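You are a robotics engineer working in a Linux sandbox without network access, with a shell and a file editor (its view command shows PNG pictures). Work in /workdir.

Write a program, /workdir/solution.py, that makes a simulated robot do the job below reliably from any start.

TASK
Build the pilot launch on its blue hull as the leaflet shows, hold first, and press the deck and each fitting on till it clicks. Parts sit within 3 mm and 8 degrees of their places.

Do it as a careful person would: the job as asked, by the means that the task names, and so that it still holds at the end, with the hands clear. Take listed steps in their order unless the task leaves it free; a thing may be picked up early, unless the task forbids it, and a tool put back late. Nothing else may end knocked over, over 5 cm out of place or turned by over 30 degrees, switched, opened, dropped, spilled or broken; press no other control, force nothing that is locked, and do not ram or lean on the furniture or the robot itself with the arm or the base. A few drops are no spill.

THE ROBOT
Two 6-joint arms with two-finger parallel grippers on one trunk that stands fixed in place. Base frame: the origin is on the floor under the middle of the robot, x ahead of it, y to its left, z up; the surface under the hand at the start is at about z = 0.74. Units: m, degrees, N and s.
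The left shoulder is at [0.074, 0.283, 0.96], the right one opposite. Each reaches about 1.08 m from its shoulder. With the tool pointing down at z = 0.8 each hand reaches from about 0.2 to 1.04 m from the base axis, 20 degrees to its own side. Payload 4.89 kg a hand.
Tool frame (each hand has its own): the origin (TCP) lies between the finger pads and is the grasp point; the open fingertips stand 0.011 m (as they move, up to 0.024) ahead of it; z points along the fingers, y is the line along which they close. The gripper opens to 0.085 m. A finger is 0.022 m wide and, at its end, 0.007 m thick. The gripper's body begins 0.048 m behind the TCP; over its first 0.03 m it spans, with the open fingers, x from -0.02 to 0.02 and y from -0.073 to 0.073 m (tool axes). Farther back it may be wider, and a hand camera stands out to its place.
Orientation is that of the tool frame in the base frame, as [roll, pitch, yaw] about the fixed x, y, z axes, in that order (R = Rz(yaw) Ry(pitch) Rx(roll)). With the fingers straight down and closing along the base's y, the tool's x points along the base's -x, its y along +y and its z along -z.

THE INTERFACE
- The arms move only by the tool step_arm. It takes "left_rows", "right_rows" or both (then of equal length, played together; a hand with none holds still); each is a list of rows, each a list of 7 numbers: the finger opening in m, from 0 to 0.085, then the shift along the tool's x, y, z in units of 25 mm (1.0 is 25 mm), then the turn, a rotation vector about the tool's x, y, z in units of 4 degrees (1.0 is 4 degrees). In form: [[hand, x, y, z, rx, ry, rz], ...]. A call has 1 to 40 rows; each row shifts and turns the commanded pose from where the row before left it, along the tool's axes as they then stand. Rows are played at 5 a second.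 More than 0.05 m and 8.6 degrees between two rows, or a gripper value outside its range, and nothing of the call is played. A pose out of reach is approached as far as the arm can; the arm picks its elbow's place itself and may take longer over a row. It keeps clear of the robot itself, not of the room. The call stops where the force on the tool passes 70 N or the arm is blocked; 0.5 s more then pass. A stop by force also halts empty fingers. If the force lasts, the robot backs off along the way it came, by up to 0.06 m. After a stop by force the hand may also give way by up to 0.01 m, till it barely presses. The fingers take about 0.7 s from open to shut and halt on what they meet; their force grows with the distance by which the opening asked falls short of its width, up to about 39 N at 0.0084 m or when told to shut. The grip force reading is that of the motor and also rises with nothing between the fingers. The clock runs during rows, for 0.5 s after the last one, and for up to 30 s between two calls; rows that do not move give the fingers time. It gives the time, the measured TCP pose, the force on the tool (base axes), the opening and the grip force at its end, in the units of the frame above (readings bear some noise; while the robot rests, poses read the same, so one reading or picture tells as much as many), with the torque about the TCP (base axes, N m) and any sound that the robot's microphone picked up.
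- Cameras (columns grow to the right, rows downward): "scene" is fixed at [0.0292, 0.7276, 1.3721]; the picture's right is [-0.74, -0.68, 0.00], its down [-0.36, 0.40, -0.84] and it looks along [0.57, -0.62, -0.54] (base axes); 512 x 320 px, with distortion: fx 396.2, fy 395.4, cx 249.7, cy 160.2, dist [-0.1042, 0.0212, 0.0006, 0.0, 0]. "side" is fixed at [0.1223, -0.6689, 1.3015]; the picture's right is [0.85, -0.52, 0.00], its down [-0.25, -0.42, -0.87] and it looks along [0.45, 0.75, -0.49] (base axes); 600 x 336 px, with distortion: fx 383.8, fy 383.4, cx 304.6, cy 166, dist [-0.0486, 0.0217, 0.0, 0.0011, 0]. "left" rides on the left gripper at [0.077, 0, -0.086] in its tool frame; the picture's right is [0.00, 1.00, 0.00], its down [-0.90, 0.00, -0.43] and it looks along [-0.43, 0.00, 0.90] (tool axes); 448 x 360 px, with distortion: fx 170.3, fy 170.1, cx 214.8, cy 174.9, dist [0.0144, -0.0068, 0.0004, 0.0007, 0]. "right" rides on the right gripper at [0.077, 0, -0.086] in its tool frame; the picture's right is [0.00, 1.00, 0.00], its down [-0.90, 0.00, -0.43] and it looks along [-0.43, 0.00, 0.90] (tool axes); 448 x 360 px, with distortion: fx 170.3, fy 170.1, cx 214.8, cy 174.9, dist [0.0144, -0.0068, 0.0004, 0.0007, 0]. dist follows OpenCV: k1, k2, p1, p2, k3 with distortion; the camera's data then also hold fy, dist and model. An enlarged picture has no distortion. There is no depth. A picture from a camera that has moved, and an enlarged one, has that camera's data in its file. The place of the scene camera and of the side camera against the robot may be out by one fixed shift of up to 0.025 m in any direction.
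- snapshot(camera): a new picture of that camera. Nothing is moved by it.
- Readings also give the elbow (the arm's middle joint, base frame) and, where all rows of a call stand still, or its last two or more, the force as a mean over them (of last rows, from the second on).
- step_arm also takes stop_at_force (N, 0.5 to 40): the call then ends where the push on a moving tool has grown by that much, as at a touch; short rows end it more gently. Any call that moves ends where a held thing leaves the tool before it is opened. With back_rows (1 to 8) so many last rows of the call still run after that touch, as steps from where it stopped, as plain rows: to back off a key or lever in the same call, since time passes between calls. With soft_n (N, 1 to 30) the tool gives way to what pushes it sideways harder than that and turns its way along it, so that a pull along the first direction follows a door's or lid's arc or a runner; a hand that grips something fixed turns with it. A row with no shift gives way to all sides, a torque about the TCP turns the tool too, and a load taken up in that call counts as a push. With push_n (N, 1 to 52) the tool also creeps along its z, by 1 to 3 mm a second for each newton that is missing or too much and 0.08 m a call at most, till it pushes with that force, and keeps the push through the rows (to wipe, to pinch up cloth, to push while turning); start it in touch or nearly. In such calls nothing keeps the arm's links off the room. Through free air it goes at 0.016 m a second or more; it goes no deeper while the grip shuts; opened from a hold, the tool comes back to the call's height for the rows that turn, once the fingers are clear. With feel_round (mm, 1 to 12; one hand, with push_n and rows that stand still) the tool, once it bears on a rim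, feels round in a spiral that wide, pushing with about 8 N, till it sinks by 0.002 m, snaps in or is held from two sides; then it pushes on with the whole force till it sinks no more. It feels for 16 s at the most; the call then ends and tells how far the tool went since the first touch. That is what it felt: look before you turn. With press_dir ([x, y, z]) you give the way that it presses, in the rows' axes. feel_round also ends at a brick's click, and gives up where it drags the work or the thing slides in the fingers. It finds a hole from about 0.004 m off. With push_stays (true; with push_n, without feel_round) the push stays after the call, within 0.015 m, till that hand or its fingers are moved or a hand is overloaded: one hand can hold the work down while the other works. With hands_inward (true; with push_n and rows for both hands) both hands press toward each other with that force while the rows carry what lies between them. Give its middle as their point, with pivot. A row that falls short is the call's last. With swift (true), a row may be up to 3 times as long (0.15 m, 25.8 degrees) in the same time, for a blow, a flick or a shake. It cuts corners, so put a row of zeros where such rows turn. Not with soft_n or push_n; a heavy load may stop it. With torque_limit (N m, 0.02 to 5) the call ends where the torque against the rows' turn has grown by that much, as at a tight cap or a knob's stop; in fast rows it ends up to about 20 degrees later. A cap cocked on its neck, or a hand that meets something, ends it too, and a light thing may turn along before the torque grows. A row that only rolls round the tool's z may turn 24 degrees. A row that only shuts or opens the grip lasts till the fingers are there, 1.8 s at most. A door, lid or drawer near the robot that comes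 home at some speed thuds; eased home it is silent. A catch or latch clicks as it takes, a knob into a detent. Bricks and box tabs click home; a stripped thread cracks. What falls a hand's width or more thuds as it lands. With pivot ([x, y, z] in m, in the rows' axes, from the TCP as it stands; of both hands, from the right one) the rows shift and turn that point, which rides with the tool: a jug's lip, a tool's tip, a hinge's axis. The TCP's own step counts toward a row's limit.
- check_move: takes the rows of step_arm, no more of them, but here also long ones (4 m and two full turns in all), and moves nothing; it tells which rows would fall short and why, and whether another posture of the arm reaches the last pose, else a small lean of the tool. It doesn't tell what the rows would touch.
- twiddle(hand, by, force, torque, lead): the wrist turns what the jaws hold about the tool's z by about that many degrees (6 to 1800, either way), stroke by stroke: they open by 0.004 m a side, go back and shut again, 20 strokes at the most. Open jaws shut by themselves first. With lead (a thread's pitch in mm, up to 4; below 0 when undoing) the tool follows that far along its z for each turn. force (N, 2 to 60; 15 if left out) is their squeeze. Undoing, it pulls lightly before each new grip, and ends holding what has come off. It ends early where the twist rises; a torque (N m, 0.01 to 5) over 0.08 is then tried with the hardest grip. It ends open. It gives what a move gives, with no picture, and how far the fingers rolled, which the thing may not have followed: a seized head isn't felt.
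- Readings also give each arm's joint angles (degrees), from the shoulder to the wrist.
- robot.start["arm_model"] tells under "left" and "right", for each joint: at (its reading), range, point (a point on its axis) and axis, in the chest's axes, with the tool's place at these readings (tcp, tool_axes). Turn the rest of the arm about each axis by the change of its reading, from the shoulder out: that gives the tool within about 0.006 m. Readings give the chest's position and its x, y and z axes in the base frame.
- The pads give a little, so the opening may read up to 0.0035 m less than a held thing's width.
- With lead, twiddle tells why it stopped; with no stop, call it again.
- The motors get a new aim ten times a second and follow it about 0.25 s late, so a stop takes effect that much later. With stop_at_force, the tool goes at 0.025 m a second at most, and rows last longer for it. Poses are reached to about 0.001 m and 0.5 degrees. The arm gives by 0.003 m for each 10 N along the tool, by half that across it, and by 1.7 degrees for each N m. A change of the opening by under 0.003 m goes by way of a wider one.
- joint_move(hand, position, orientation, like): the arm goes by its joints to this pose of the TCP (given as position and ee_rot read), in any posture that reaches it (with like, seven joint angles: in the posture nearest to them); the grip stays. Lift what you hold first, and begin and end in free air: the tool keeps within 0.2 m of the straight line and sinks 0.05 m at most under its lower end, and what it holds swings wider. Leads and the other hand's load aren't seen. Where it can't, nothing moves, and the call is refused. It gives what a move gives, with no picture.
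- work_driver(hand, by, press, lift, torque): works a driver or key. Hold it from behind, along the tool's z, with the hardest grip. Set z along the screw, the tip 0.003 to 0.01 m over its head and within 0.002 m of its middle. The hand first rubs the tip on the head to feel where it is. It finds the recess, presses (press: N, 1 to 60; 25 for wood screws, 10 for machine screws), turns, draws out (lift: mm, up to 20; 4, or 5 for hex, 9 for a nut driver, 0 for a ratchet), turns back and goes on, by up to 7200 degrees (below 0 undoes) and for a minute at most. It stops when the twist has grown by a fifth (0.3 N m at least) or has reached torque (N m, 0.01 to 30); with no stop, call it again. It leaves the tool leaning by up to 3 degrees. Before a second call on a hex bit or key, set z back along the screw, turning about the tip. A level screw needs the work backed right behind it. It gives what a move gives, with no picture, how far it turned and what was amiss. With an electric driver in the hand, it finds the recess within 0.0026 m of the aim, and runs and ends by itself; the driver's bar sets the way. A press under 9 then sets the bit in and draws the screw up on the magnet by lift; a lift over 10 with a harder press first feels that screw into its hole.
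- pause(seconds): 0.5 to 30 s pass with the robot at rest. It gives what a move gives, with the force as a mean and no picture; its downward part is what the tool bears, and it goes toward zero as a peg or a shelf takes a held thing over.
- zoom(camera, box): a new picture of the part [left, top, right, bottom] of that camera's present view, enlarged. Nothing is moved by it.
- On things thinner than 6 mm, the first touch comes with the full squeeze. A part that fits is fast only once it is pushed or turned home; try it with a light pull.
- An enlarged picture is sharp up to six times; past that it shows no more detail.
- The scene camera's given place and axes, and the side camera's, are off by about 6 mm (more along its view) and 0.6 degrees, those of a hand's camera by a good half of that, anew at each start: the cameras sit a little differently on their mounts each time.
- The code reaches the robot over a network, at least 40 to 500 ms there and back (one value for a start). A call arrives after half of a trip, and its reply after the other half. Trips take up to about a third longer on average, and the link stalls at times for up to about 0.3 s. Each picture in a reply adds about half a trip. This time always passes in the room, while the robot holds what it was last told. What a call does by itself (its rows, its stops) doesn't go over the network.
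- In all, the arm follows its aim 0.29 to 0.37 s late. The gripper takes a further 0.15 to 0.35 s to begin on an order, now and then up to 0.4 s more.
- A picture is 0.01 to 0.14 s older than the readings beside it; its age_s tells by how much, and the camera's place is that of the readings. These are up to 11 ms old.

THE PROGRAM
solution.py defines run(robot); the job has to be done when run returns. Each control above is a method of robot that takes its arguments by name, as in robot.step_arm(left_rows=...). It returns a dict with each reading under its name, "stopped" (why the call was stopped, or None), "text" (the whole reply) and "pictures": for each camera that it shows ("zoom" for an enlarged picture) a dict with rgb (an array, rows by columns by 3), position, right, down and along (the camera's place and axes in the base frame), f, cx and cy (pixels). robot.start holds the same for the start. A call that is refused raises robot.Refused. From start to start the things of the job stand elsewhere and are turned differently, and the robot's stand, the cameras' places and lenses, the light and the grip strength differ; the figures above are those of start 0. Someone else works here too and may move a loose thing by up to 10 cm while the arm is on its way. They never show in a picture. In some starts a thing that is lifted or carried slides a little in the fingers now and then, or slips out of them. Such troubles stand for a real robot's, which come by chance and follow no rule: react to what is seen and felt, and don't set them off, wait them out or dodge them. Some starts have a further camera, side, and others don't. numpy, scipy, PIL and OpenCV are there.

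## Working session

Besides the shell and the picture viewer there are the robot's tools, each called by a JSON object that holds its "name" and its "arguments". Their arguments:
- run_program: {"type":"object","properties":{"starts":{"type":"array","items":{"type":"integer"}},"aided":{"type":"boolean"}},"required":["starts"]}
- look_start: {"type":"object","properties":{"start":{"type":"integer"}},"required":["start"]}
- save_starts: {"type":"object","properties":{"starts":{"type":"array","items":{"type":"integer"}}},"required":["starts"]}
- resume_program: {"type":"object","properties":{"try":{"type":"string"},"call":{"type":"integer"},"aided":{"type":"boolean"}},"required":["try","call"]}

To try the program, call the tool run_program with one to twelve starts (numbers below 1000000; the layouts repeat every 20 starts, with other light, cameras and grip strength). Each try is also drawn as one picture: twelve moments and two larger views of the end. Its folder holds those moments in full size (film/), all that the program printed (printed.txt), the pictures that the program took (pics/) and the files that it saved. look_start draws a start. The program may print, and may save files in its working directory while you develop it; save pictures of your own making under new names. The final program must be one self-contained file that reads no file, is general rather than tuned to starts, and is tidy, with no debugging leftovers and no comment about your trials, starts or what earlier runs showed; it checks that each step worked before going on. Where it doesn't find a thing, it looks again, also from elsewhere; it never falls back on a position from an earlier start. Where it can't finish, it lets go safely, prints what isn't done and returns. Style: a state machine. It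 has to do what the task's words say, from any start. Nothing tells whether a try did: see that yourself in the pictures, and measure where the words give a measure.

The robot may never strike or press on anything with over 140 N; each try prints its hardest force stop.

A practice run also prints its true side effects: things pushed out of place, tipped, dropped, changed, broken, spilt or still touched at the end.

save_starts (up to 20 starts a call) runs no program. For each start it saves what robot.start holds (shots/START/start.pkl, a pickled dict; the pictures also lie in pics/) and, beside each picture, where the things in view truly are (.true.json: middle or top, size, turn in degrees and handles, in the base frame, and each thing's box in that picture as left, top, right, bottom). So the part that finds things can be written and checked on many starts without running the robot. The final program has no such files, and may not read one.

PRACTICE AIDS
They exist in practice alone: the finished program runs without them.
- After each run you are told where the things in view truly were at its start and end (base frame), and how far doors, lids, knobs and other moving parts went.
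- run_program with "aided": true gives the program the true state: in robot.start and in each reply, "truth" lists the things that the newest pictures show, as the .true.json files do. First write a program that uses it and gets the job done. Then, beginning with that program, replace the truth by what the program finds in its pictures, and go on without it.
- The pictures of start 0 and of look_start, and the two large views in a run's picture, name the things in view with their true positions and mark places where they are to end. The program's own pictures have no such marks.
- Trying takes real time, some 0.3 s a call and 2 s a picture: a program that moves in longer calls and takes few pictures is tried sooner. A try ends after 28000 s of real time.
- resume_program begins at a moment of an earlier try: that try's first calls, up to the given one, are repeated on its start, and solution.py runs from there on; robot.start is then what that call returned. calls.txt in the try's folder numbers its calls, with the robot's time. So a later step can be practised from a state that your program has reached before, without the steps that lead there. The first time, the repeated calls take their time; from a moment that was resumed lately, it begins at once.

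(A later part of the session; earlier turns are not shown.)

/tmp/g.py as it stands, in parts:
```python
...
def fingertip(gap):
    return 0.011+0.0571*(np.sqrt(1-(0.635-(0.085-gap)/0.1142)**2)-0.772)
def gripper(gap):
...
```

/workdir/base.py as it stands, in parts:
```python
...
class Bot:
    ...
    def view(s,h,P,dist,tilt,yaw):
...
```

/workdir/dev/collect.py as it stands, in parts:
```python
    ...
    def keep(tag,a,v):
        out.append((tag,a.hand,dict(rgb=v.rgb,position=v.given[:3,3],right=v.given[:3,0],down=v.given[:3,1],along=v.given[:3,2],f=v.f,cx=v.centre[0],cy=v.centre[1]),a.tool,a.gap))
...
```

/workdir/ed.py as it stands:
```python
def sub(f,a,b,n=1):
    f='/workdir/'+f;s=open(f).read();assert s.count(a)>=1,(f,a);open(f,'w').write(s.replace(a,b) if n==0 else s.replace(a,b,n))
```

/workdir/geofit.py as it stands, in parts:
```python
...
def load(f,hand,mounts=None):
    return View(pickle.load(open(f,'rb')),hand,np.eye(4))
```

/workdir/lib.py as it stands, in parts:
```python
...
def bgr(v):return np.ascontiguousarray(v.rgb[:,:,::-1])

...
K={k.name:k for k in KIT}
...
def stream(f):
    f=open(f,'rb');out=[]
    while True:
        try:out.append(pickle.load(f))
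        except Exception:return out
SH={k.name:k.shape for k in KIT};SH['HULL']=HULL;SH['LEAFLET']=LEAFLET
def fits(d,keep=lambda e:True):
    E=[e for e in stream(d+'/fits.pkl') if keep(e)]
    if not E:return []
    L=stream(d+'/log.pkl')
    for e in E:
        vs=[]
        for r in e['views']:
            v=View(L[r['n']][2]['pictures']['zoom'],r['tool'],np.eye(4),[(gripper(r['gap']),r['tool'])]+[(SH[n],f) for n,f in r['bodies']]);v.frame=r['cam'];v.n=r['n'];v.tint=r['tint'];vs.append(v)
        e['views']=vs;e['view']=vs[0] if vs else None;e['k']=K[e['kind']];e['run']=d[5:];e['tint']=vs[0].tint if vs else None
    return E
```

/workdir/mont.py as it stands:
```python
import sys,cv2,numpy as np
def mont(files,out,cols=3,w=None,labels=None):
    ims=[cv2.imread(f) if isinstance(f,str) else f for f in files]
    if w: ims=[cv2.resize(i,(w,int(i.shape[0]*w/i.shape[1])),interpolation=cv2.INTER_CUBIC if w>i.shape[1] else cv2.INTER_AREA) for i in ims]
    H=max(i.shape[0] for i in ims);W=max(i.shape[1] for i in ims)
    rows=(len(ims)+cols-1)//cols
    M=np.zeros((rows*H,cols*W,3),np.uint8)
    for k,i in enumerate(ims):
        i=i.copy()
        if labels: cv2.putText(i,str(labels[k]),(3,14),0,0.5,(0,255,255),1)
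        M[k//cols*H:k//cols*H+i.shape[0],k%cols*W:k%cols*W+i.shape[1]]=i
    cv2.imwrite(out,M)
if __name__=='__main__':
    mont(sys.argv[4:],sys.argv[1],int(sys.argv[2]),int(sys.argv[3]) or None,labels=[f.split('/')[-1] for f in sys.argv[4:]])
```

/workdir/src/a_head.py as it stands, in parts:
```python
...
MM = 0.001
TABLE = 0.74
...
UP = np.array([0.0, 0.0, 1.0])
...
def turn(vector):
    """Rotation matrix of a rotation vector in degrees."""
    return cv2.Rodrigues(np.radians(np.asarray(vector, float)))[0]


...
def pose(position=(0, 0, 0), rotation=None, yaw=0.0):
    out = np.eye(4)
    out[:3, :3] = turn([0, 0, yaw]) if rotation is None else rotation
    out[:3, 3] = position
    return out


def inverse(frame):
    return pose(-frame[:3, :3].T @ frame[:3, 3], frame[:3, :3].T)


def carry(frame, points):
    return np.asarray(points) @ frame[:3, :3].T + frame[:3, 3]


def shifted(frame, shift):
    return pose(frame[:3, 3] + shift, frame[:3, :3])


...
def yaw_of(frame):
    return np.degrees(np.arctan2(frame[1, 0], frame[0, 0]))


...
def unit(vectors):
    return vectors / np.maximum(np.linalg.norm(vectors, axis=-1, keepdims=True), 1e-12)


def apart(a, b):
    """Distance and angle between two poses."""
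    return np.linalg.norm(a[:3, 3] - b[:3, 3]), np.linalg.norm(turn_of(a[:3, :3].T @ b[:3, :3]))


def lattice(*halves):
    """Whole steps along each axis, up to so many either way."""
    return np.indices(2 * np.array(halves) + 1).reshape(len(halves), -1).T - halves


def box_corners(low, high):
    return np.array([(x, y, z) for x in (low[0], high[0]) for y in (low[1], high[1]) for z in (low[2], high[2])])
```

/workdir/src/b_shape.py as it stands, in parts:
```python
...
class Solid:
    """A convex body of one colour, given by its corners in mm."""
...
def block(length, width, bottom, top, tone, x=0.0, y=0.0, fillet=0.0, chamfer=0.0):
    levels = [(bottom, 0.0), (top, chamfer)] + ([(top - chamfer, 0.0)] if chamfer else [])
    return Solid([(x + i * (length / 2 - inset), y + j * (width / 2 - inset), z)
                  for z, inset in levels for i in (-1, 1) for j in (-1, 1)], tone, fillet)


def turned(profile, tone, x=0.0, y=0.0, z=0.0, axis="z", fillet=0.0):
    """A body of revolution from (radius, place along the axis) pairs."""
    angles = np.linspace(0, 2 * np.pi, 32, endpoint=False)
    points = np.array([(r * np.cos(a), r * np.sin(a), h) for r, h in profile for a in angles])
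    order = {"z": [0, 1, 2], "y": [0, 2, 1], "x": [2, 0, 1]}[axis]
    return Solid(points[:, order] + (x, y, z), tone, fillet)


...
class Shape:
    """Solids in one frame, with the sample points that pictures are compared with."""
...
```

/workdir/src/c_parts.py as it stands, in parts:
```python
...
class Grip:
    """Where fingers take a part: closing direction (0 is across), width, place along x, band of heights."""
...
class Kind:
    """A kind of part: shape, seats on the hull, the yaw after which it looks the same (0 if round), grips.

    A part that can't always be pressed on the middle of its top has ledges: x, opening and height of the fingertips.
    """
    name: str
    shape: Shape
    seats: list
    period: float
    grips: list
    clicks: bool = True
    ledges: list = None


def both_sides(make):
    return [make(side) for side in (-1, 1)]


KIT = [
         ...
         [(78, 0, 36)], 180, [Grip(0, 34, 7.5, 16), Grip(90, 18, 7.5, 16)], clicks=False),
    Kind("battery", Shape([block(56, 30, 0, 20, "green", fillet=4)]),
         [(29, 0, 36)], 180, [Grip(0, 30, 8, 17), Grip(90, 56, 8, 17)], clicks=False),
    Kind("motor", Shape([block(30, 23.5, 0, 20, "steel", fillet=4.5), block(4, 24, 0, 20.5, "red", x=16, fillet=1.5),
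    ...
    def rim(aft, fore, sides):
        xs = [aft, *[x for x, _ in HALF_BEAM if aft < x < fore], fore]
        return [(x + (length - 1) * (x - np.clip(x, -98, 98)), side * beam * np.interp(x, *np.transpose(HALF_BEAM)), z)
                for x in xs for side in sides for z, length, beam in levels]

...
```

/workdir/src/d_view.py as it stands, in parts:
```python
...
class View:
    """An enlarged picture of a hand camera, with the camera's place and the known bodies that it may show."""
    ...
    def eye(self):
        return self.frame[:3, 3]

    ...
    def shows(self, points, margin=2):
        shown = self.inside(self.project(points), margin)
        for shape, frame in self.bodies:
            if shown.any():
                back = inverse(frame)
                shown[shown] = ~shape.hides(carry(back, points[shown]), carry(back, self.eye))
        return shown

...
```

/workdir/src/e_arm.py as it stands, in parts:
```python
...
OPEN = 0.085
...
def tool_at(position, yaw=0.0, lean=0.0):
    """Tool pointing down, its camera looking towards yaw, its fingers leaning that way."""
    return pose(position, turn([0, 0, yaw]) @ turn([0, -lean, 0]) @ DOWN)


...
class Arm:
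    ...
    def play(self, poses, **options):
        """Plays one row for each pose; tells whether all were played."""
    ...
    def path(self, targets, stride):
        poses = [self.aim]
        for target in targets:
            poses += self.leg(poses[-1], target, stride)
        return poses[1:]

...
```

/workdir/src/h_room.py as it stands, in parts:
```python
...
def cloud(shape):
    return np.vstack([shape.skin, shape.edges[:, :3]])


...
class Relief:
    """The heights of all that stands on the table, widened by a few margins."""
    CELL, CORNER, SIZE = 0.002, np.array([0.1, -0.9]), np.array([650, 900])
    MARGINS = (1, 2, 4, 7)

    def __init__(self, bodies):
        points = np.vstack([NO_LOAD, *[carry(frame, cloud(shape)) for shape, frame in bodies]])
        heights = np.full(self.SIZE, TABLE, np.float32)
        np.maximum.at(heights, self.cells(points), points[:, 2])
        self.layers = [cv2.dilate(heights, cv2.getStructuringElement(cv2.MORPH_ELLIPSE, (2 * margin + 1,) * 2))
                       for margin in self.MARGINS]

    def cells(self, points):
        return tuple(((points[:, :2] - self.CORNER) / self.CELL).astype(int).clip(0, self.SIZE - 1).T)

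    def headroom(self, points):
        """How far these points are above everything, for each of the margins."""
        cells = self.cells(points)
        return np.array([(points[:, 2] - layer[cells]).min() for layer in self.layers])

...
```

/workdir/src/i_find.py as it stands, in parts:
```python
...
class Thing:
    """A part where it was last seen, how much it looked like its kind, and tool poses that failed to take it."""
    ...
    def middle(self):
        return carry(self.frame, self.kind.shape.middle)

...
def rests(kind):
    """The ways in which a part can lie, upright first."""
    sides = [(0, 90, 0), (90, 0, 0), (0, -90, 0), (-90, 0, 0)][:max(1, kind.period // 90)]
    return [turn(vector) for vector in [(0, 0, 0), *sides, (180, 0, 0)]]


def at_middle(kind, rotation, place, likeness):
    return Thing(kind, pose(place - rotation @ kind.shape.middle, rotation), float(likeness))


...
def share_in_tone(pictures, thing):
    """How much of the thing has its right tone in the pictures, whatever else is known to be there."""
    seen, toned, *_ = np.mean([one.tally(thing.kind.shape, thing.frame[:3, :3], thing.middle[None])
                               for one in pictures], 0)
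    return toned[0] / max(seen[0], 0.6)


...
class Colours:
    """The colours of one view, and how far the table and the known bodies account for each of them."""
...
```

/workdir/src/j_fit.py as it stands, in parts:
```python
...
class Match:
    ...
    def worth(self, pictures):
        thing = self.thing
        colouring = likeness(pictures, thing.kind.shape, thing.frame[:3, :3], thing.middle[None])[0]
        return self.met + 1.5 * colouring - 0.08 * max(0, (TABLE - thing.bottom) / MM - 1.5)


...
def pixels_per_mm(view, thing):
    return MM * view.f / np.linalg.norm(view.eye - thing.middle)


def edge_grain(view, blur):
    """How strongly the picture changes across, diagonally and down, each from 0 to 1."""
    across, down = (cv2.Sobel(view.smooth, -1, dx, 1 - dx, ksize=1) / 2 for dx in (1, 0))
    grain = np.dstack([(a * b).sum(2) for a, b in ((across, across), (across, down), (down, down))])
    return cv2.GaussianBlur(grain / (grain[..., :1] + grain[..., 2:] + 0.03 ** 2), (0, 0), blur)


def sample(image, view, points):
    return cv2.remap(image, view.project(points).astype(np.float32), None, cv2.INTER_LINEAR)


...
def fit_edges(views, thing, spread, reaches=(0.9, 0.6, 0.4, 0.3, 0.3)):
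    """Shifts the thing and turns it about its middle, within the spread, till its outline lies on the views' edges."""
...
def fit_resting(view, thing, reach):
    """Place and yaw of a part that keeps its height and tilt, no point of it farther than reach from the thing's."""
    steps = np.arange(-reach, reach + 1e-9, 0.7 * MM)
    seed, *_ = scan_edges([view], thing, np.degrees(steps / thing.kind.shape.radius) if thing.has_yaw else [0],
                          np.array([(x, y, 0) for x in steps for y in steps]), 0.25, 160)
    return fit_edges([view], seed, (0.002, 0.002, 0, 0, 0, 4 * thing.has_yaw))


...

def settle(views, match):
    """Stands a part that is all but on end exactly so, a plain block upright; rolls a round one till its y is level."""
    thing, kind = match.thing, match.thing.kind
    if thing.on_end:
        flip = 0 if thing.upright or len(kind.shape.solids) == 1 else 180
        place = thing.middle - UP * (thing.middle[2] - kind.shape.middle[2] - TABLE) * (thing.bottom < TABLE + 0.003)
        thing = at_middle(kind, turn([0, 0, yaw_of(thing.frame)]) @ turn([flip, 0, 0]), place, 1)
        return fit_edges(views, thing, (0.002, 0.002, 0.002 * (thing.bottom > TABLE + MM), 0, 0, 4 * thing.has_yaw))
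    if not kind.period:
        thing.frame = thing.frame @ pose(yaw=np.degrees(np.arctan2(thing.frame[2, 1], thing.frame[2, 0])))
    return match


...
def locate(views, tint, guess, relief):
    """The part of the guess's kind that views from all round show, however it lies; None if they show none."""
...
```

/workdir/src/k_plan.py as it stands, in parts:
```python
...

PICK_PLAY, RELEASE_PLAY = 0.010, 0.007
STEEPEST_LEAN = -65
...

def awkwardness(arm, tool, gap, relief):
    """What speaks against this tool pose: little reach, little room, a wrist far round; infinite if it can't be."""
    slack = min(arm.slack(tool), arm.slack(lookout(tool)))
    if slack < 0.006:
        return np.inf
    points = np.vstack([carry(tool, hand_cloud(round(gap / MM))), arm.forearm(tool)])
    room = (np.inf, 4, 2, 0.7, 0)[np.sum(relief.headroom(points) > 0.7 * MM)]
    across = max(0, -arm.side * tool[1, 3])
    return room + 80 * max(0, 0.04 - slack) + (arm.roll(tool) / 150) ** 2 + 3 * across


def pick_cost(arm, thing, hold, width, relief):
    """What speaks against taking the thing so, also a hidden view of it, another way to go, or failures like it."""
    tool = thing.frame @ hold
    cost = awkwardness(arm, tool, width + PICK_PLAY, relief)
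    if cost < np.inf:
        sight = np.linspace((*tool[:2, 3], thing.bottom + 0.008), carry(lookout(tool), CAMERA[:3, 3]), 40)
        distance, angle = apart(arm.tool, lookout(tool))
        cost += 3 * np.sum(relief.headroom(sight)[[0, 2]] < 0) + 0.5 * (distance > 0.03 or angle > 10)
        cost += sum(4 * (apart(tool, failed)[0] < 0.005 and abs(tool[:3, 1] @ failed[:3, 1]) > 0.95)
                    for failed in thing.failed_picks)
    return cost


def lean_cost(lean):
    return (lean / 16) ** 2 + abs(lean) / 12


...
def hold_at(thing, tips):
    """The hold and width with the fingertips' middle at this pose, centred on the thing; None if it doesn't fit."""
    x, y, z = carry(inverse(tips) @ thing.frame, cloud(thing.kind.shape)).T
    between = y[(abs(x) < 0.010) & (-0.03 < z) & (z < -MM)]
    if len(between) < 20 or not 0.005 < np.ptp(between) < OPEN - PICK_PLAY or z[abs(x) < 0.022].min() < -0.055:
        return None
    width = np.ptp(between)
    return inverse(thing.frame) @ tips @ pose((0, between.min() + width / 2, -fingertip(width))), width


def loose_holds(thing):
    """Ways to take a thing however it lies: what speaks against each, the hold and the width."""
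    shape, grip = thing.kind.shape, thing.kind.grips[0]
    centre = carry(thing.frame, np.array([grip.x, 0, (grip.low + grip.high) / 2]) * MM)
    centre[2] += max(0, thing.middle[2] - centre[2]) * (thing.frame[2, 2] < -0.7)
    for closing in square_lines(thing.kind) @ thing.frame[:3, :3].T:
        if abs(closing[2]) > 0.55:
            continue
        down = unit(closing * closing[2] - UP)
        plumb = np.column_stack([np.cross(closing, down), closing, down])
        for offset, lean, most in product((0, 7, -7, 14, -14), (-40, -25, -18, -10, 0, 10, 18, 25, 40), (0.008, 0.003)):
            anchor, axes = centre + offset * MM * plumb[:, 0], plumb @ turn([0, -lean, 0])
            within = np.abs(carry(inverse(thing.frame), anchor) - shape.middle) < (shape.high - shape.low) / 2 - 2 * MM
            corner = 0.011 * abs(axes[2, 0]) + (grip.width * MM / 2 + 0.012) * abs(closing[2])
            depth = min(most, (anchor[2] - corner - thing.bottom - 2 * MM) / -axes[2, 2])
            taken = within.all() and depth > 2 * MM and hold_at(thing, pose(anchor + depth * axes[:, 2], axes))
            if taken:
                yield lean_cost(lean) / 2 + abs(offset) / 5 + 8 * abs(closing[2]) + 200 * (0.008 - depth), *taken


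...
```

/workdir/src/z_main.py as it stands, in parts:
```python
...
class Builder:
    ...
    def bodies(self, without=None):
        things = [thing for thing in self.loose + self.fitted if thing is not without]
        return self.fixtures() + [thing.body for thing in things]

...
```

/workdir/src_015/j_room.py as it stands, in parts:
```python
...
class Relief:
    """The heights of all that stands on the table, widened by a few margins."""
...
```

```bash
cd /workdir; cat > t34.py <<'E'
# cache of vision records with pictures
from lib import *
import glob
out=[]
for d in sorted(glob.glob('runs/01[6789]_*')):
    if not os.path.exists(d+'/log.pkl') or not os.path.exists(d+'/fits.pkl'):print('no log',d);continue
    try:E=fits(d,lambda e:e['fn'] in('locate','pinpoint','fit_resting') and e['views'])
    except Exception as x:print(d,x);continue
    for e in E:
        out.append(dict(run=e['run'],fn=e['fn'],state=e['state'],kind=e['kind'],frame=e['frame'],out=e['out'],
          views=[dict(rgb=v.rgb,f=v.f,centre=v.centre,tool=v.tool,cam=v.frame,n=v.n,tint=v.tint,gap=r['gap'],bodies=r['bodies']) for v,r in zip(e['views'],[x for x in stream(d+'/fits.pkl') if x['views'] and x['views'][0]['n']==e['views'][0].n][0]['views'])]))
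    print(d,len(E))
for fn in('locate','pinpoint','fit_resting'):pickle.dump([e for e in out if e['fn']==fn],open('cache_%s.pkl'%fn,'wb'))
E
sed -i "s/for v,r in zip(e\['views'\],\[x for x in stream(d+'\/fits.pkl') if x\['views'\] and x\['views'\]\[0\]\['n'\]==e\['views'\]\[0\].n\]\[0\]\['views'\])/for v,r in zip(e['views'],RAW[e['views'][0].n])/; s/^    for e in E:/    RAW={x['views'][0]['n']:x['views'] for x in stream(d+'\/fits.pkl') if x['views'] and x['fn'] in('locate','pinpoint','fit_resting')}\n    for e in E:/" t34.py
cat >> lib.py <<'E'
def cache(fn,keep=lambda e:True):
    E=[e for e in pickle.load(open(_here+'/cache_%s.pkl'%fn,'rb')) if keep(e)]
    for e in E:
        vs=[]
        for r in e['views']:
            v=View(dict(rgb=r['rgb'],f=r['f'],cx=r['centre'][0],cy=r['centre'][1]),r['tool'],np.eye(4),[(gripper(r['gap']),r['tool'])]+[(SH[n],f) for n,f in r['bodies']]);v.frame=r['cam'];v.n=r['n'];v.tint=r['tint'];vs.append(v)
        e['views']=vs;e['view']=vs[0];e['k']=K[e['kind']];e['tint']=vs[0].tint;e['n']=vs[0].n
    return E
E
time python3 t34.py; ls -la cache*; nproc; free -g; df -h . | tail -1
```

```text
no log runs/016_start1
no log runs/016_start16
no log runs/016_start17
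no log runs/016_start3
no log runs/016_start4
no log runs/016_start8
no log runs/017_start3
no log runs/017_start8
runs/018_start21 69
runs/018_start22 57
runs/018_start23 67
runs/018_start24 66
runs/018_start25 57
runs/018_start26 8
runs/018_start27 57
runs/018_start28 73
runs/018_start29 61
runs/018_start30 61
runs/018_start31 63
runs/018_start32 61
runs/019_start13 205
runs/019_start2 184
runs/019_start5 40
runs/019_start9 199
-rw-r--r-- 1 agent agent 356463123 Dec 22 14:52 cache_fit_resting.pkl
-rw-r--r-- 1 agent agent 393962531 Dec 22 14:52 cache_locate.pkl
-rw-r--r-- 1 agent agent 189391630 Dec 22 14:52 cache_pinpoint.pkl
2
               total        used        free      shared  buff/cache   available
Mem:               3           0           1           0           1           3
Swap:              0           0           0
/dev/vda        252G  5.6G   76G   7% /
real	0m7.063s
user	0m4.508s
sys	0m2.513s
```

```bash
cd /workdir; cat > t35.py <<'E'
from lib import *
E=cache('locate',lambda e:e['kind']=='battery' and (e['out'] or (e['run']=='019_start2' and e['views'][0]['n']<150)))
P=cache('pinpoint',lambda e:e['kind']=='battery' and e['out'])
ims=[]
for e in E:
    print(e['run'],e['n'],e['out'] and (e['out'][0][:3,3],e['out'][0][2,:3]))
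    ims+=[bgr(v) for v in e['views'][:2]]
ims+=[bgr(e['view']) for e in P[:8]]
mont(ims,'pics/m.png',4)
E
python3 t35.py
```

```text
018_start24 124 (array([0.7154, 0.1595, 0.74  ]), array([-0., -0.,  1.]))
018_start24 148 (array([0.5095, 0.293 , 0.74  ]), array([-0.,  0.,  1.]))
019_start13 184 (array([ 0.7606, -0.0851,  0.7954]), array([ 0.0215, -0.1411, -0.9898]))
019_start2 146 None
019_start5 119 (array([0.7652, 0.1237, 0.7813]), array([-0., -0.,  1.]))
019_start9 229 (array([0.706 , 0.0038, 0.7808]), array([-0.,  0.,  1.]))
019_start9 251 (array([0.7059, 0.0041, 0.7805]), array([-0., -0.,  1.]))
```

View /workdir/pics/m.png

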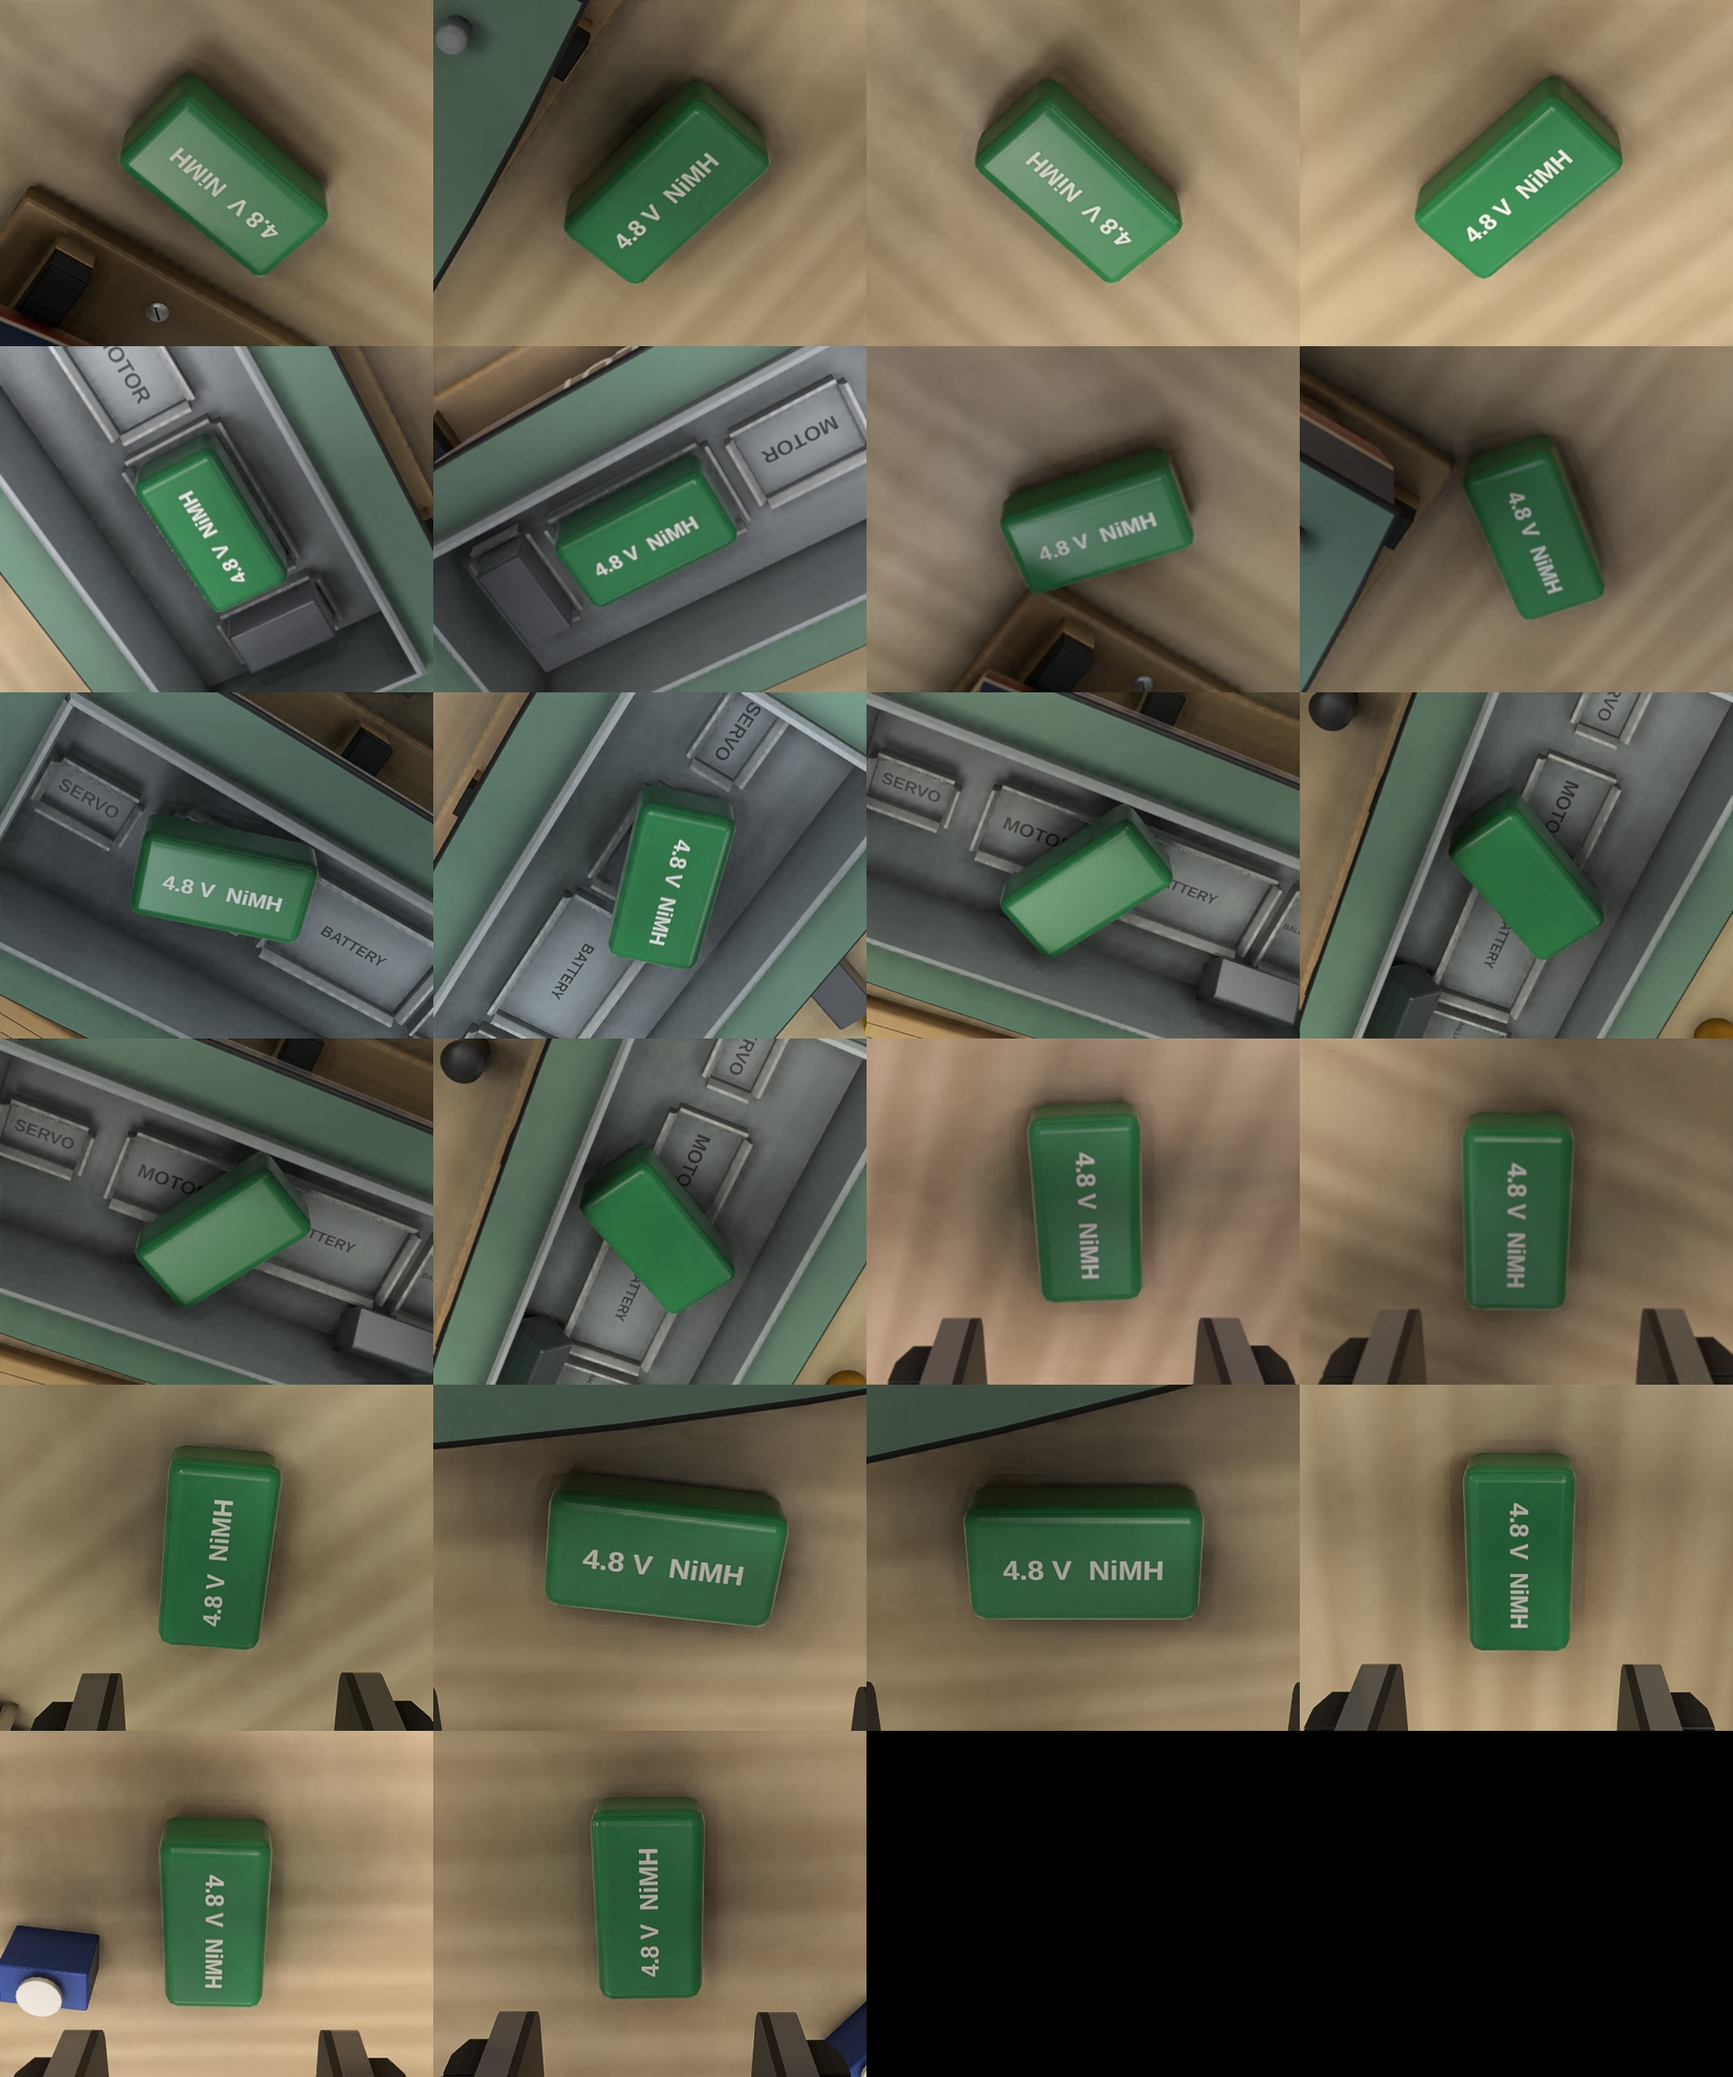

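```bash
cd /workdir; cat > t35.py <<'E'
from lib import *
E=cache('locate',lambda e:e['kind']=='battery' and (e['out'] or (e['run']=='019_start2' and e['views'][0]['n']<150)))
P=cache('pinpoint',lambda e:e['kind']=='battery' and e['out'])
def rounded(l,w,h,r,n=3):
    dirs=unit(lattice(1,1,1)[np.abs(lattice(1,1,1)).sum(1)>0].astype(float))
    return Solid([c+r*d for c in box_corners((-l/2+r,-w/2+r,r),(l/2-r,w/2-r,h-r)) for d in dirs],'green')
for name,shape in [('f%g'%f,Shape([block(56,30,0,20,'green',fillet=f)])) for f in(2,3,4,5)]+[('nc%g'%f,Shape([block(56,30,0,20,'green',fillet=f)],creases=False)) for f in(2,3,4)]+[('r%g'%r,Shape([rounded(56,30,20,r)],creases=c)) for r in (2.5,3,3.5) for c in (False,True)]:
    k=Kind('battery',shape,[],180,[]);res=[]
    for e in E:
        F=e['out'][0] if e['out'] else e['frame'];t=Thing(K['battery'],F);t=at_middle(k,turn([0,0,yaw_of(F)]),t.middle if t.bottom>.76 else np.append(t.middle[:2],.75),1)
        t=fit_resting(e['view'],t,.006).thing
        m=fit_edges(e['views'],t,(0.003,)*3+(10,)*3,(2,1.5,1.2,.9,.6,.4,.3,.3))
        res.append((m.met,(m.thing.middle[2]-.75)*1e3,np.degrees(np.arccos(m.thing.frame[2,2]))))
    res=np.array(res);pm=[fit_resting(e['view'],Thing(k,e['out'][0]),.003).met for e in P]
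    print(name,'met',res[:,0].round(2),'z',res[:,1].round(1),'tilt',res[:,2].round(0),'pin %.2f min %.2f'%(np.mean(pm),min(pm)))
E
python3 t35.py
```

```text
f2 met [0.43 0.58 0.57 0.47 0.68 0.74 0.7 ] z [-2.5 -2.2 37.1 -1.7 40.4 39.2 39.3] tilt [4. 3. 3. 3. 0. 2. 2.] pin 0.54 min 0.44
f3 met [0.63 0.62 0.62 0.46 0.64 0.64 0.63] z [-1.6 -1.3 34.9 -2.4 40.9 40.  40. ] tilt [2. 3. 6. 1. 0. 1. 0.] pin 0.60 min 0.41
f4 met [0.59 0.64 0.68 0.56 0.64 0.57 0.58] z [-0.5 -0.7 35.3 -1.  42.3 41.  41.2] tilt [5. 2. 8. 6. 3. 6. 4.] pin 0.65 min 0.43
f5 met [0.69 0.66 0.67 0.58 0.71 0.65 0.66] z [-0.1  0.1 34.5 -0.5 42.3 41.6 41.8] tilt [4. 3. 2. 5. 3. 4. 5.] pin 0.69 min 0.55
nc2 met [0.55 0.51 0.63 0.53 0.56 0.7  0.77] z [-2.  -1.7 32.8 -3.1 39.1 39.3 39.3] tilt [ 6.  9. 10.  1. 10.  1.  0.] pin 0.50 min 0.42
nc3 met [0.57 0.6  0.61 0.5  0.65 0.6  0.64] z [-1.5 -1.5 33.4 -2.4 40.8 40.1 40. ] tilt [3. 1. 9. 4. 1. 2. 3.] pin 0.57 min 0.45
nc4 met [0.69 0.7  0.63 0.54 0.68 0.65 0.65] z [-0.7 -0.6 34.1 -1.8 41.7 41.  40.8] tilt [2. 3. 9. 3. 2. 5. 6.] pin 0.69 min 0.46
r2.5 met [0.61 0.62 0.57 0.48 0.75 0.59 0.65] z [-1.6 -1.5 33.4 -2.8 40.8 40.  40. ] tilt [ 3.  1. 11.  2.  1.  0.  5.] pin 0.57 min 0.48
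r2.5 met [0.6  0.68 0.7  0.53 0.72 0.68 0.63] z [-1.6 -1.6 34.9 -3.  40.9 40.1 40. ] tilt [2. 1. 6. 1. 0. 0. 1.] pin 0.62 min 0.52
r3 met [0.63 0.72 0.56 0.54 0.77 0.71 0.68] z [-1.1 -0.9 33.8 -2.3 40.9 40.6 40.4] tilt [ 1.  5. 12.  3.  1.  7.  5.] pin 0.61 min 0.47
r3 met [0.68 0.72 0.76 0.56 0.76 0.66 0.64] z [-1.1 -1.2 35.1 -2.6 41.  40.4 40.6] tilt [0. 0. 6. 2. 0. 1. 1.] pin 0.66 min 0.53
r3.5 met [0.74 0.76 0.89 0.6  0.74 0.7  0.69] z [-0.8 -0.6 35.3 -2.  41.7 41.  40.8] tilt [1. 3. 2. 3. 1. 5. 5.] pin 0.71 min 0.50
r3.5 met [0.66 0.71 0.63 0.6  0.69 0.62 0.67] z [-0.5 -0.7 34.8 -2.4 41.8 41.1 40.8] tilt [5. 1. 6. 2. 3. 3. 2.] pin 0.65 min 0.53
```

```bash
cd /workdir; sed -i "s/^for name,shape in .*/for name,shape in [('nc%g'%f,Shape([block(56,30,0,20,'green',fillet=f)],creases=False)) for f in(4.5,5,5.5,6)]+[('r%g %s'%(r,c),Shape([rounded(56,30,20,r)],creases=c)) for r in (4,4.5,5) for c in (False,)]+[('s%g %g'%(s,f),Shape([block(56-s,30-s,s\/2,20-s\/2,'green',fillet=f)],creases=False)) for s,f in((.5,4),(1,3),(1,4))]:/" t35.py; python3 t35.py
```

```text
nc4.5 met [0.72 0.77 0.5  0.55 0.72 0.71 0.71] z [-0.4 -0.3 34.1 -1.6 42.1 41.3 41.3] tilt [2. 1. 0. 1. 1. 1. 0.] pin 0.75 min 0.57
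nc5 met [0.75 0.78 0.5  0.64 0.78 0.74 0.77] z [-0.1 -0.1 34.4 -0.8 42.3 41.6 41.6] tilt [1. 0. 0. 2. 2. 0. 0.] pin 0.76 min 0.64
nc5.5 met [0.74 0.73 0.53 0.65 0.71 0.73 0.7 ] z [ 0.4  0.3 34.8 -0.8 42.5 41.9 41.9] tilt [1. 0. 0. 1. 2. 0. 1.] pin 0.76 min 0.61
nc6 met [0.71 0.59 0.54 0.58 0.67 0.58 0.59] z [ 0.7  0.7 35.2 -0.7 42.8 42.3 42.2] tilt [0. 1. 0. 1. 2. 1. 1.] pin 0.75 min 0.52
r4 False met [0.81 0.86 0.95 0.72 0.86 0.8  0.79] z [-0.3 -0.2 35.8 -1.  42.  41.4 41.3] tilt [1. 0. 1. 4. 1. 1. 2.] pin 0.82 min 0.54
r4.5 False met [0.78 0.8  0.96 0.73 0.86 0.8  0.78] z [ 0.1  0.2 36.2 -1.2 42.2 41.8 41.7] tilt [1. 0. 1. 1. 2. 1. 4.] pin 0.82 min 0.70
r5 False met [0.75 0.63 0.92 0.64 0.72 0.64 0.65] z [ 0.6  0.7 36.7 -0.7 42.5 42.2 42.1] tilt [1. 1. 1. 1. 2. 1. 3.] pin 0.76 min 0.53
s0.5 4 met [0.76 0.78 0.57 0.67 0.82 0.74 0.78] z [-0.1 -0.1 34.4 -1.1 42.3 41.6 41.5] tilt [1. 0. 0. 1. 3. 0. 0.] pin 0.79 min 0.63
s1 3 met [0.75 0.76 0.64 0.72 0.78 0.75 0.78] z [-0.1 -0.1 36.2 -1.2 42.4 41.5 41.4] tilt [1. 0. 3. 1. 3. 0. 1.] pin 0.86 min 0.67
s1 4 met [0.7  0.59 0.65 0.62 0.67 0.58 0.58] z [ 0.6  0.7 36.8 -0.8 42.8 42.3 42.2] tilt [1. 1. 0. 2. 4. 1. 0.] pin 0.81 min 0.63
```

```bash
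cd /workdir; cp -r src src_019; grep -n "layers\[" src/*.py; cat > e2.py <<'E'
from ed import sub
sub('src/b_shape.py','''def turned(profile''','''def cushion(length, width, height, radius, tone):
    """A block with well rounded edges."""
    reach = np.array([length, width, height]) / 2 - radius
    bulge = radius * unit(lattice(1, 1, 1)) + (0, 0, height / 2)
    return Solid((box_corners(-reach, reach)[:, None] + bulge).reshape(-1, 3), tone)


def turned(profile''')
sub('src/c_parts.py','''Shape([block(56, 30, 0, 20, "green", fillet=4)]),
         [(29, 0, 36)], 180, [Grip(0, 30, 8, 17), Grip(90, 56, 8, 17)], clicks=False),''','''Shape([cushion(56, 30, 20, 4.3, "green")], creases=False),
         [(29, 0, 36)], 180, [Grip(0, 30, 8, 17), Grip(90, 56, 8, 17)], clicks=False, printed=True),''')
sub('src/c_parts.py','''    A part that can't always be pressed on the middle of its top has ledges: x, opening and height of the fingertips.
''','''    A part that can't always be pressed on the middle of its top has ledges: x, opening and height of the fingertips.
    A printed one is told from its upside-down self only by the print on its top.
''')
sub('src/c_parts.py','''    ledges: list = None
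''','''    ledges: list = None
    printed: bool = False

    @property
    def plain(self):
        return len(self.shape.solids) == 1
''')
sub('src/i_find.py','''    """The ways in which a part can lie, upright first."""
    sides = [(0, 90, 0), (90, 0, 0), (0, -90, 0), (-90, 0, 0)][:max(1, kind.period // 90)]
    return [turn(vector) for vector in [(0, 0, 0), *sides, (180, 0, 0)]]
''','''    """The ways of lying that make a part look different, upright first. A plain block may lean on a rim."""
    sides = [(0, 90, 0), (90, 0, 0), (0, -90, 0), (-90, 0, 0)][:max(1, kind.period // 90)]
    lengthwise = np.eye(3)[np.argmax(kind.shape.high - kind.shape.low)]
    others = [30 * lengthwise, 60 * lengthwise] if kind.plain else [(180, 0, 0)]
    return [turn(vector) for vector in [(0, 0, 0), *sides, *others]]
''')
sub('src/j_fit.py','''def settle(views, match):
    """Stands a part that is all but on end exactly so, a plain block upright; rolls a round one till its y is level."""
    thing, kind = match.thing, match.thing.kind
    if thing.on_end:
        flip = 0 if thing.upright or len(kind.shape.solids) == 1 else 180
''','''def shows_print(view, thing):
    """Whether the view has the fine edges of print along the middle of the thing's top."""
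    strip = carry(thing.frame, np.linspace((-0.015, 0, 0), (0.015, 0, 0), 30) + thing.kind.shape.high * UP)
    grain = sample(edge_grain(view, pixels_per_mm(view, thing)), view, strip[None])[0, :, ::2].sum(1)
    return unit(view.eye - strip[15]) @ thing.frame[:3, 2] > 0.2 and np.mean(grain * view.shows(strip)) > 0.25


def top_told(views, block):
    """The plain block with its top where the print is, if it has any, and otherwise as far up as can be."""
    twin = at_middle(block.kind, block.frame[:3, :3] @ turn([180, 0, 0]), block.middle, 1)
    lower, upper = sorted((block, twin), key=lambda thing: thing.frame[2, 2])
    return lower if block.kind.printed and not any(shows_print(view, upper) for view in views) else upper


def settle(views, match):
    """Stands a part that is all but on end exactly so; rolls a round one till its y is level."""
    kind = match.thing.kind
    thing = match.thing = top_told(views, match.thing) if kind.plain else match.thing
    if thing.on_end:
        flip = 0 if thing.upright else 180
''')
E
python3 e2.py; cat > t36.py <<'E'
# replay all locate records; prints the settled best match's figures. usage: t36.py part parts
from lib import *
import lib,time
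part,parts=map(int,sys.argv[1:3]);R=pickle.load(open('cache_locate.pkl','rb'));keys=[(e['run'],e['views'][0]['n']) for e in R][part::parts];del R
got=[]
_s=lib.settle
def s2(views,m):got[:]=[_s(views,m)];return got[0]
lib.settle=s2
for i in range(0,len(keys),25):
  for e in cache('locate',lambda e:(e['run'],e['views'][0]['n']) in keys[i:i+25] and (len(sys.argv)<4 or e['kind'] in sys.argv[3:])):
    t0=time.time();t=locate(e['views'],e['tint'],Thing(e['k'],e['frame']),Relief(e['views'][0].bodies[1:]));b=got[0];P=[Colours(v,e['tint']) for v in e['views']]
    print(e['run'],e['n'],e['kind'].replace(' ','_'),'old',int(bool(e['out'])),'new',int(bool(t)),'met %.2f worth %.2f tone %.2f'%(b.met,b.worth(P),share_in_tone(P,b.thing)),(b.thing.middle*1e3).round(),b.thing.frame[2,:3].round(2),'%.0fs'%(time.time()-t0),'%.0f'%apart(e['out'][0],b.thing.frame)[1] if e['out'] else '',flush=True)
E
export OMP_NUM_THREADS=1 OPENBLAS_NUM_THREADS=1; (python3 t36.py 0 2 > o0.txt 2>&1 &) ; (python3 t36.py 1 2 > o1.txt 2>&1 &); sleep 60; cat o0.txt o1.txt
```

```text
src/h_room.py:69:        touching = floors < self.layers[0][self.cells(places)] + MM
src/h_room.py:76:        return tool[2, 3] - (points[:, 2] - self.layers[-1][self.cells(points)]).min() + 0.018
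src/j_fit.py:116:    places[:, 2] = relief.layers[0][relief.cells(places)] + rest_height(kind.shape, rest)
src/k_plan.py:170:    room = ndimage.distance_transform_edt(relief.layers[1] < TABLE + MM)[relief.cells(spots)] * Relief.CELL
src/z_main.py:156:        on_boat[:, 2] = relief.layers[0][relief.cells(on_boat)]
018_start21 98 trim_weight old 1 new 1 met 0.75 worth 1.71 tone 0.70 [574. -61. 748.] [-0. -0.  1.] 8s 0
018_start21 491 wheelhouse old 1 new 1 met 0.76 worth 1.30 tone 0.76 [709.  93. 862.] [0. 0. 1.] 25s 0
018_start23 497 wheelhouse old 1 new 1 met 0.87 worth 1.39 tone 0.78 [ 610. -106.  863.] [0. 0. 1.] 24s 0
018_start21 212 servo old 1 new 1 met 0.84 worth 2.08 tone 0.90 [760. 433. 753.] [ 0. -0.  1.] 5s 0
018_start23 155 motor old 1 new 1 met 0.68 worth 1.54 tone 0.75 [429. 187. 750.] [0. 0. 1.] 12s 0
018_start24 124 battery old 1 new 1 met 0.77 worth 1.67 tone 0.72 [716. 159. 750.] [-0. -0.  1.] 9s 0
018_start26 97 trim_weight old 0 new 1 met 0.66 worth 0.92 tone 0.84 [757.  78. 791.] [0. 0. 1.] 8s 
018_start26 150 trim_weight old 0 new 0 met 0.18 worth 0.85 tone 0.81 [816. 641. 748.] [-0.  0.  1.] 7s 
018_start26 177 trim_weight old 1 new 1 met 0.74 worth 1.00 tone 0.84 [757.  78. 791.] [-0.  0.  1.] 8s 176
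018_start28 197 servo old 1 new 1 met 0.88 worth 2.09 tone 0.86 [585. 330. 753.] [ 0. -0.  1.] 5s 0
018_start28 281 bollard old 1 new 1 met 0.65 worth 1.69 tone 0.76 [601.  91. 750.] [0. 0. 1.] 3s 0
```

```bash
cd /workdir; cat > e3.py <<'E'
from ed import sub
sub('src/h_room.py','MARGINS = (1, 2, 4, 7)','MARGINS = (0, 1, 2, 4, 7)')
sub('src/h_room.py','''    def headroom(self, points):''','''    def under(self, points):
        """The height of what stands at each of these places."""
        return self.layers[1][self.cells(points)]

    def headroom(self, points):''')
sub('src/h_room.py','self.layers[0][self.cells(places)] + MM','self.under(places) + MM')
sub('src/j_fit.py','relief.layers[0][relief.cells(places)]','relief.under(places)')
sub('src/z_main.py','relief.layers[0][relief.cells(on_boat)]','relief.under(on_boat)')
sub('src/k_plan.py','relief.layers[1] < TABLE','relief.layers[2] < TABLE')
sub('src/k_plan.py','relief.headroom(sight)[[0, 2]]','relief.headroom(sight)[[1, 3]]')
sub('src/k_plan.py','''PICK_PLAY, RELEASE_PLAY = 0.010, 0.007''','''PICK_PLAY, TIGHT_PLAY, RELEASE_PLAY = 0.010, 0.004, 0.007''')
sub('src/k_plan.py','''def awkwardness(arm, tool, gap, relief):
    """What speaks against this tool pose: little reach, little room, a wrist far round; infinite if it can't be."""''','''def awkwardness(arm, tool, gap, relief, grazing=np.inf):
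    """What speaks against this tool pose: little reach, little room, a wrist far round; infinite if it can't be."""''')
sub('src/k_plan.py','(np.inf, 4, 2, 0.7, 0)[','(np.inf, grazing, 4, 2, 0.7, 0)[')
sub('src/k_plan.py','''def pick_cost(arm, thing, hold, width, relief):
    """What speaks against taking the thing so, also a hidden view of it, another way to go, or failures like it."""
    tool = thing.frame @ hold
    cost = awkwardness(arm, tool, width + PICK_PLAY, relief)
''','''def pick_opening(arm, tool, width, relief):
    """How awkward it is to reach round a part, and the opening for it; only a tight corner calls for little play."""
    roomy = awkwardness(arm, tool, width + PICK_PLAY, relief), width + PICK_PLAY
    if roomy[0] < np.inf:
        return roomy
    return 6 + awkwardness(arm, tool, width + TIGHT_PLAY, relief, grazing=10), width + TIGHT_PLAY


def pick_cost(arm, thing, hold, width, relief):
    """What speaks against taking the thing so, also a hidden view of it, another way to go, or failures like it."""
    tool = thing.frame @ hold
    cost, _ = pick_opening(arm, tool, width, relief)
''')
sub('src/k_plan.py','''    """The hold and width with the fingertips' middle at this pose, centred on the thing; None if it doesn't fit."""
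    x, y, z = carry(inverse(tips) @ thing.frame, cloud(thing.kind.shape)).T
    between = y[(abs(x) < 0.010) & (-0.03 < z) & (z < -MM)]
    if len(between) < 20 or not 0.005 < np.ptp(between) < OPEN - PICK_PLAY or z[abs(x) < 0.022].min() < -0.055:
        return None
    width = np.ptp(between)
''','''    """The hold and width with the fingertips' middle at this pose, centred on the thing; None if it isn't sure."""
    x, y, z = carry(inverse(tips) @ thing.frame, cloud(thing.kind.shape)).T
    between, well_within = (y[(abs(x) < 0.010) & (-0.03 < z) & (z < depth)] for depth in (0, -0.004))
    if len(well_within) < 20 or z[abs(x) < 0.022].min() < -0.055:
        return None
    width = np.ptp(between)
    if not 0.005 < width < min(OPEN - PICK_PLAY, np.ptp(well_within) + MM):
        return None
''')
sub('src/k_plan.py','''        for offset, lean, most in product((0, 7, -7, 14, -14), (-40, -25, -18, -10, 0, 10, 18, 25, 40), (0.008, 0.003)):
''','''        for offset, lean, most in product((0, 7, -7, 14, -14), (-40, -25, -18, -10, 0, 10, 18, 25, 40), (8, 3, -2)):
''')
sub('src/k_plan.py','''            depth = min(most, (anchor[2]''','''            depth = min(most * MM, (anchor[2]''')
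sub('src/k_plan.py','''within.all() and depth > 2 * MM and hold_at''','''within.all() and depth > -3 * MM and hold_at''')
open('src/k_plan.py','a').write('''

def plan_dragging(arms, thing, relief, choice):
    """For a hemmed-in thing: the arm, the pose of its shut fingertips on it, and a shift towards more room; or None.

    The choice is among the three best shifts.
    """
    points, shifts = carry(thing.frame, cloud(thing.kind.shape)), []
    for shift in (turn([0, 0, yaw]) @ (0.016, 0, 0) for yaw in range(0, 360, 30)):
        blocked = np.mean([relief.under(points + share * shift) > points[:, 2] + MM for share in (0.3, 0.6, 1)])
        crowded = (relief.layers[-1][relief.cells(points + shift)] - thing.bottom).clip(0, 0.03).mean()
        falls = relief.under(points + shift).max() < thing.bottom - 0.01
        shifts.append((100 * blocked + 200 * crowded + 10 * falls, shift))
    _, shift = sorted(shifts, key=by_cost)[choice % 3]
    top, options = points[points[:, 2] > points[:, 2].max() - 1.5 * MM], []
    for arm, yaw, lean, offset in product(arms, range(0, 360, 30), (0, 15, -15), 0.005 * lattice(1, 1, 0)):
        place = np.append(top.mean(0)[:2], top[:, 2].max() + 0.011 * np.sin(np.radians(abs(lean)))) + offset
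        tool = tool_at(place, yaw, lean) @ pose((0, 0, -fingertip(0)))
        cost = max(awkwardness(arm, shifted(tool, MM * UP + step), 0, relief, grazing=10) for step in (0, shift))
        options.append((cost + lean_cost(lean) + 300 * np.linalg.norm(offset), arm, tool))
    cost, arm, tool = min(options, key=by_cost)
    return (arm, tool, shift) if cost < np.inf else None
''')
E
python3 e3.py; cat t20.py; cat o0.txt o1.txt | wc -l
```

```text
# fitting plans offline for all kinds
from lib import *
import time
class R:pass
seen=set()
for d in sorted(glob.glob('runs/01[56]_start*')):
    n=int(d.split('start')[1])%20
    if n in seen or not os.path.exists(d+'/states.pkl'):continue
    S=[s for s in stream(d+'/states.pkl') if s['state']=='choose']
    if not S:continue
    S=S[0];seen.add(n)
    r=R();r.start=pickle.load(open(f'shots/{n}/start.pkl','rb'))
    arms=[Arm(r,h) for h in HANDS];hull=S['hull']
    loose=[Thing(K[k],f) for k,f,_ in S['loose']];fitted=[];out=[];t0=time.time()
    for kind in KIT:
        for seat in sorted(kind.seats):
            c=[t for t in loose if t.kind is kind]
            if not c:out.append(kind.name[:5]+':missing');continue
            t=min(c,key=lambda t:carry(inverse(hull),t.middle)[0]);loose.remove(t)
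            relief=Relief([(HULL,hull),(LEAFLET,S['leaflet'])]+[(x.kind.shape,x.frame) for x in loose+fitted])
            goal=hull@pose(np.array(seat)*MM);p=plan_fitting(arms,t,goal,relief)
            fitted.append(Thing(kind,goal))
            pr=plan_pressing(arms,fitted[-1],Relief([(HULL,hull),(LEAFLET,S['leaflet'])]+[(x.kind.shape,x.frame) for x in loose+fitted]))
            lean=p and np.linalg.norm(tilt_and_yaw(p.goal@p.hold)[0])
            out.append(kind.name[:4]+':'+('NONE' if not p else '%.0f%s'%(p.cost,'L%.0f'%lean if lean>1 else ''))+('' if pr else '!NOPRESS'))
    print(n,' '.join(out),'%.0fs'%(time.time()-t0))
15
```

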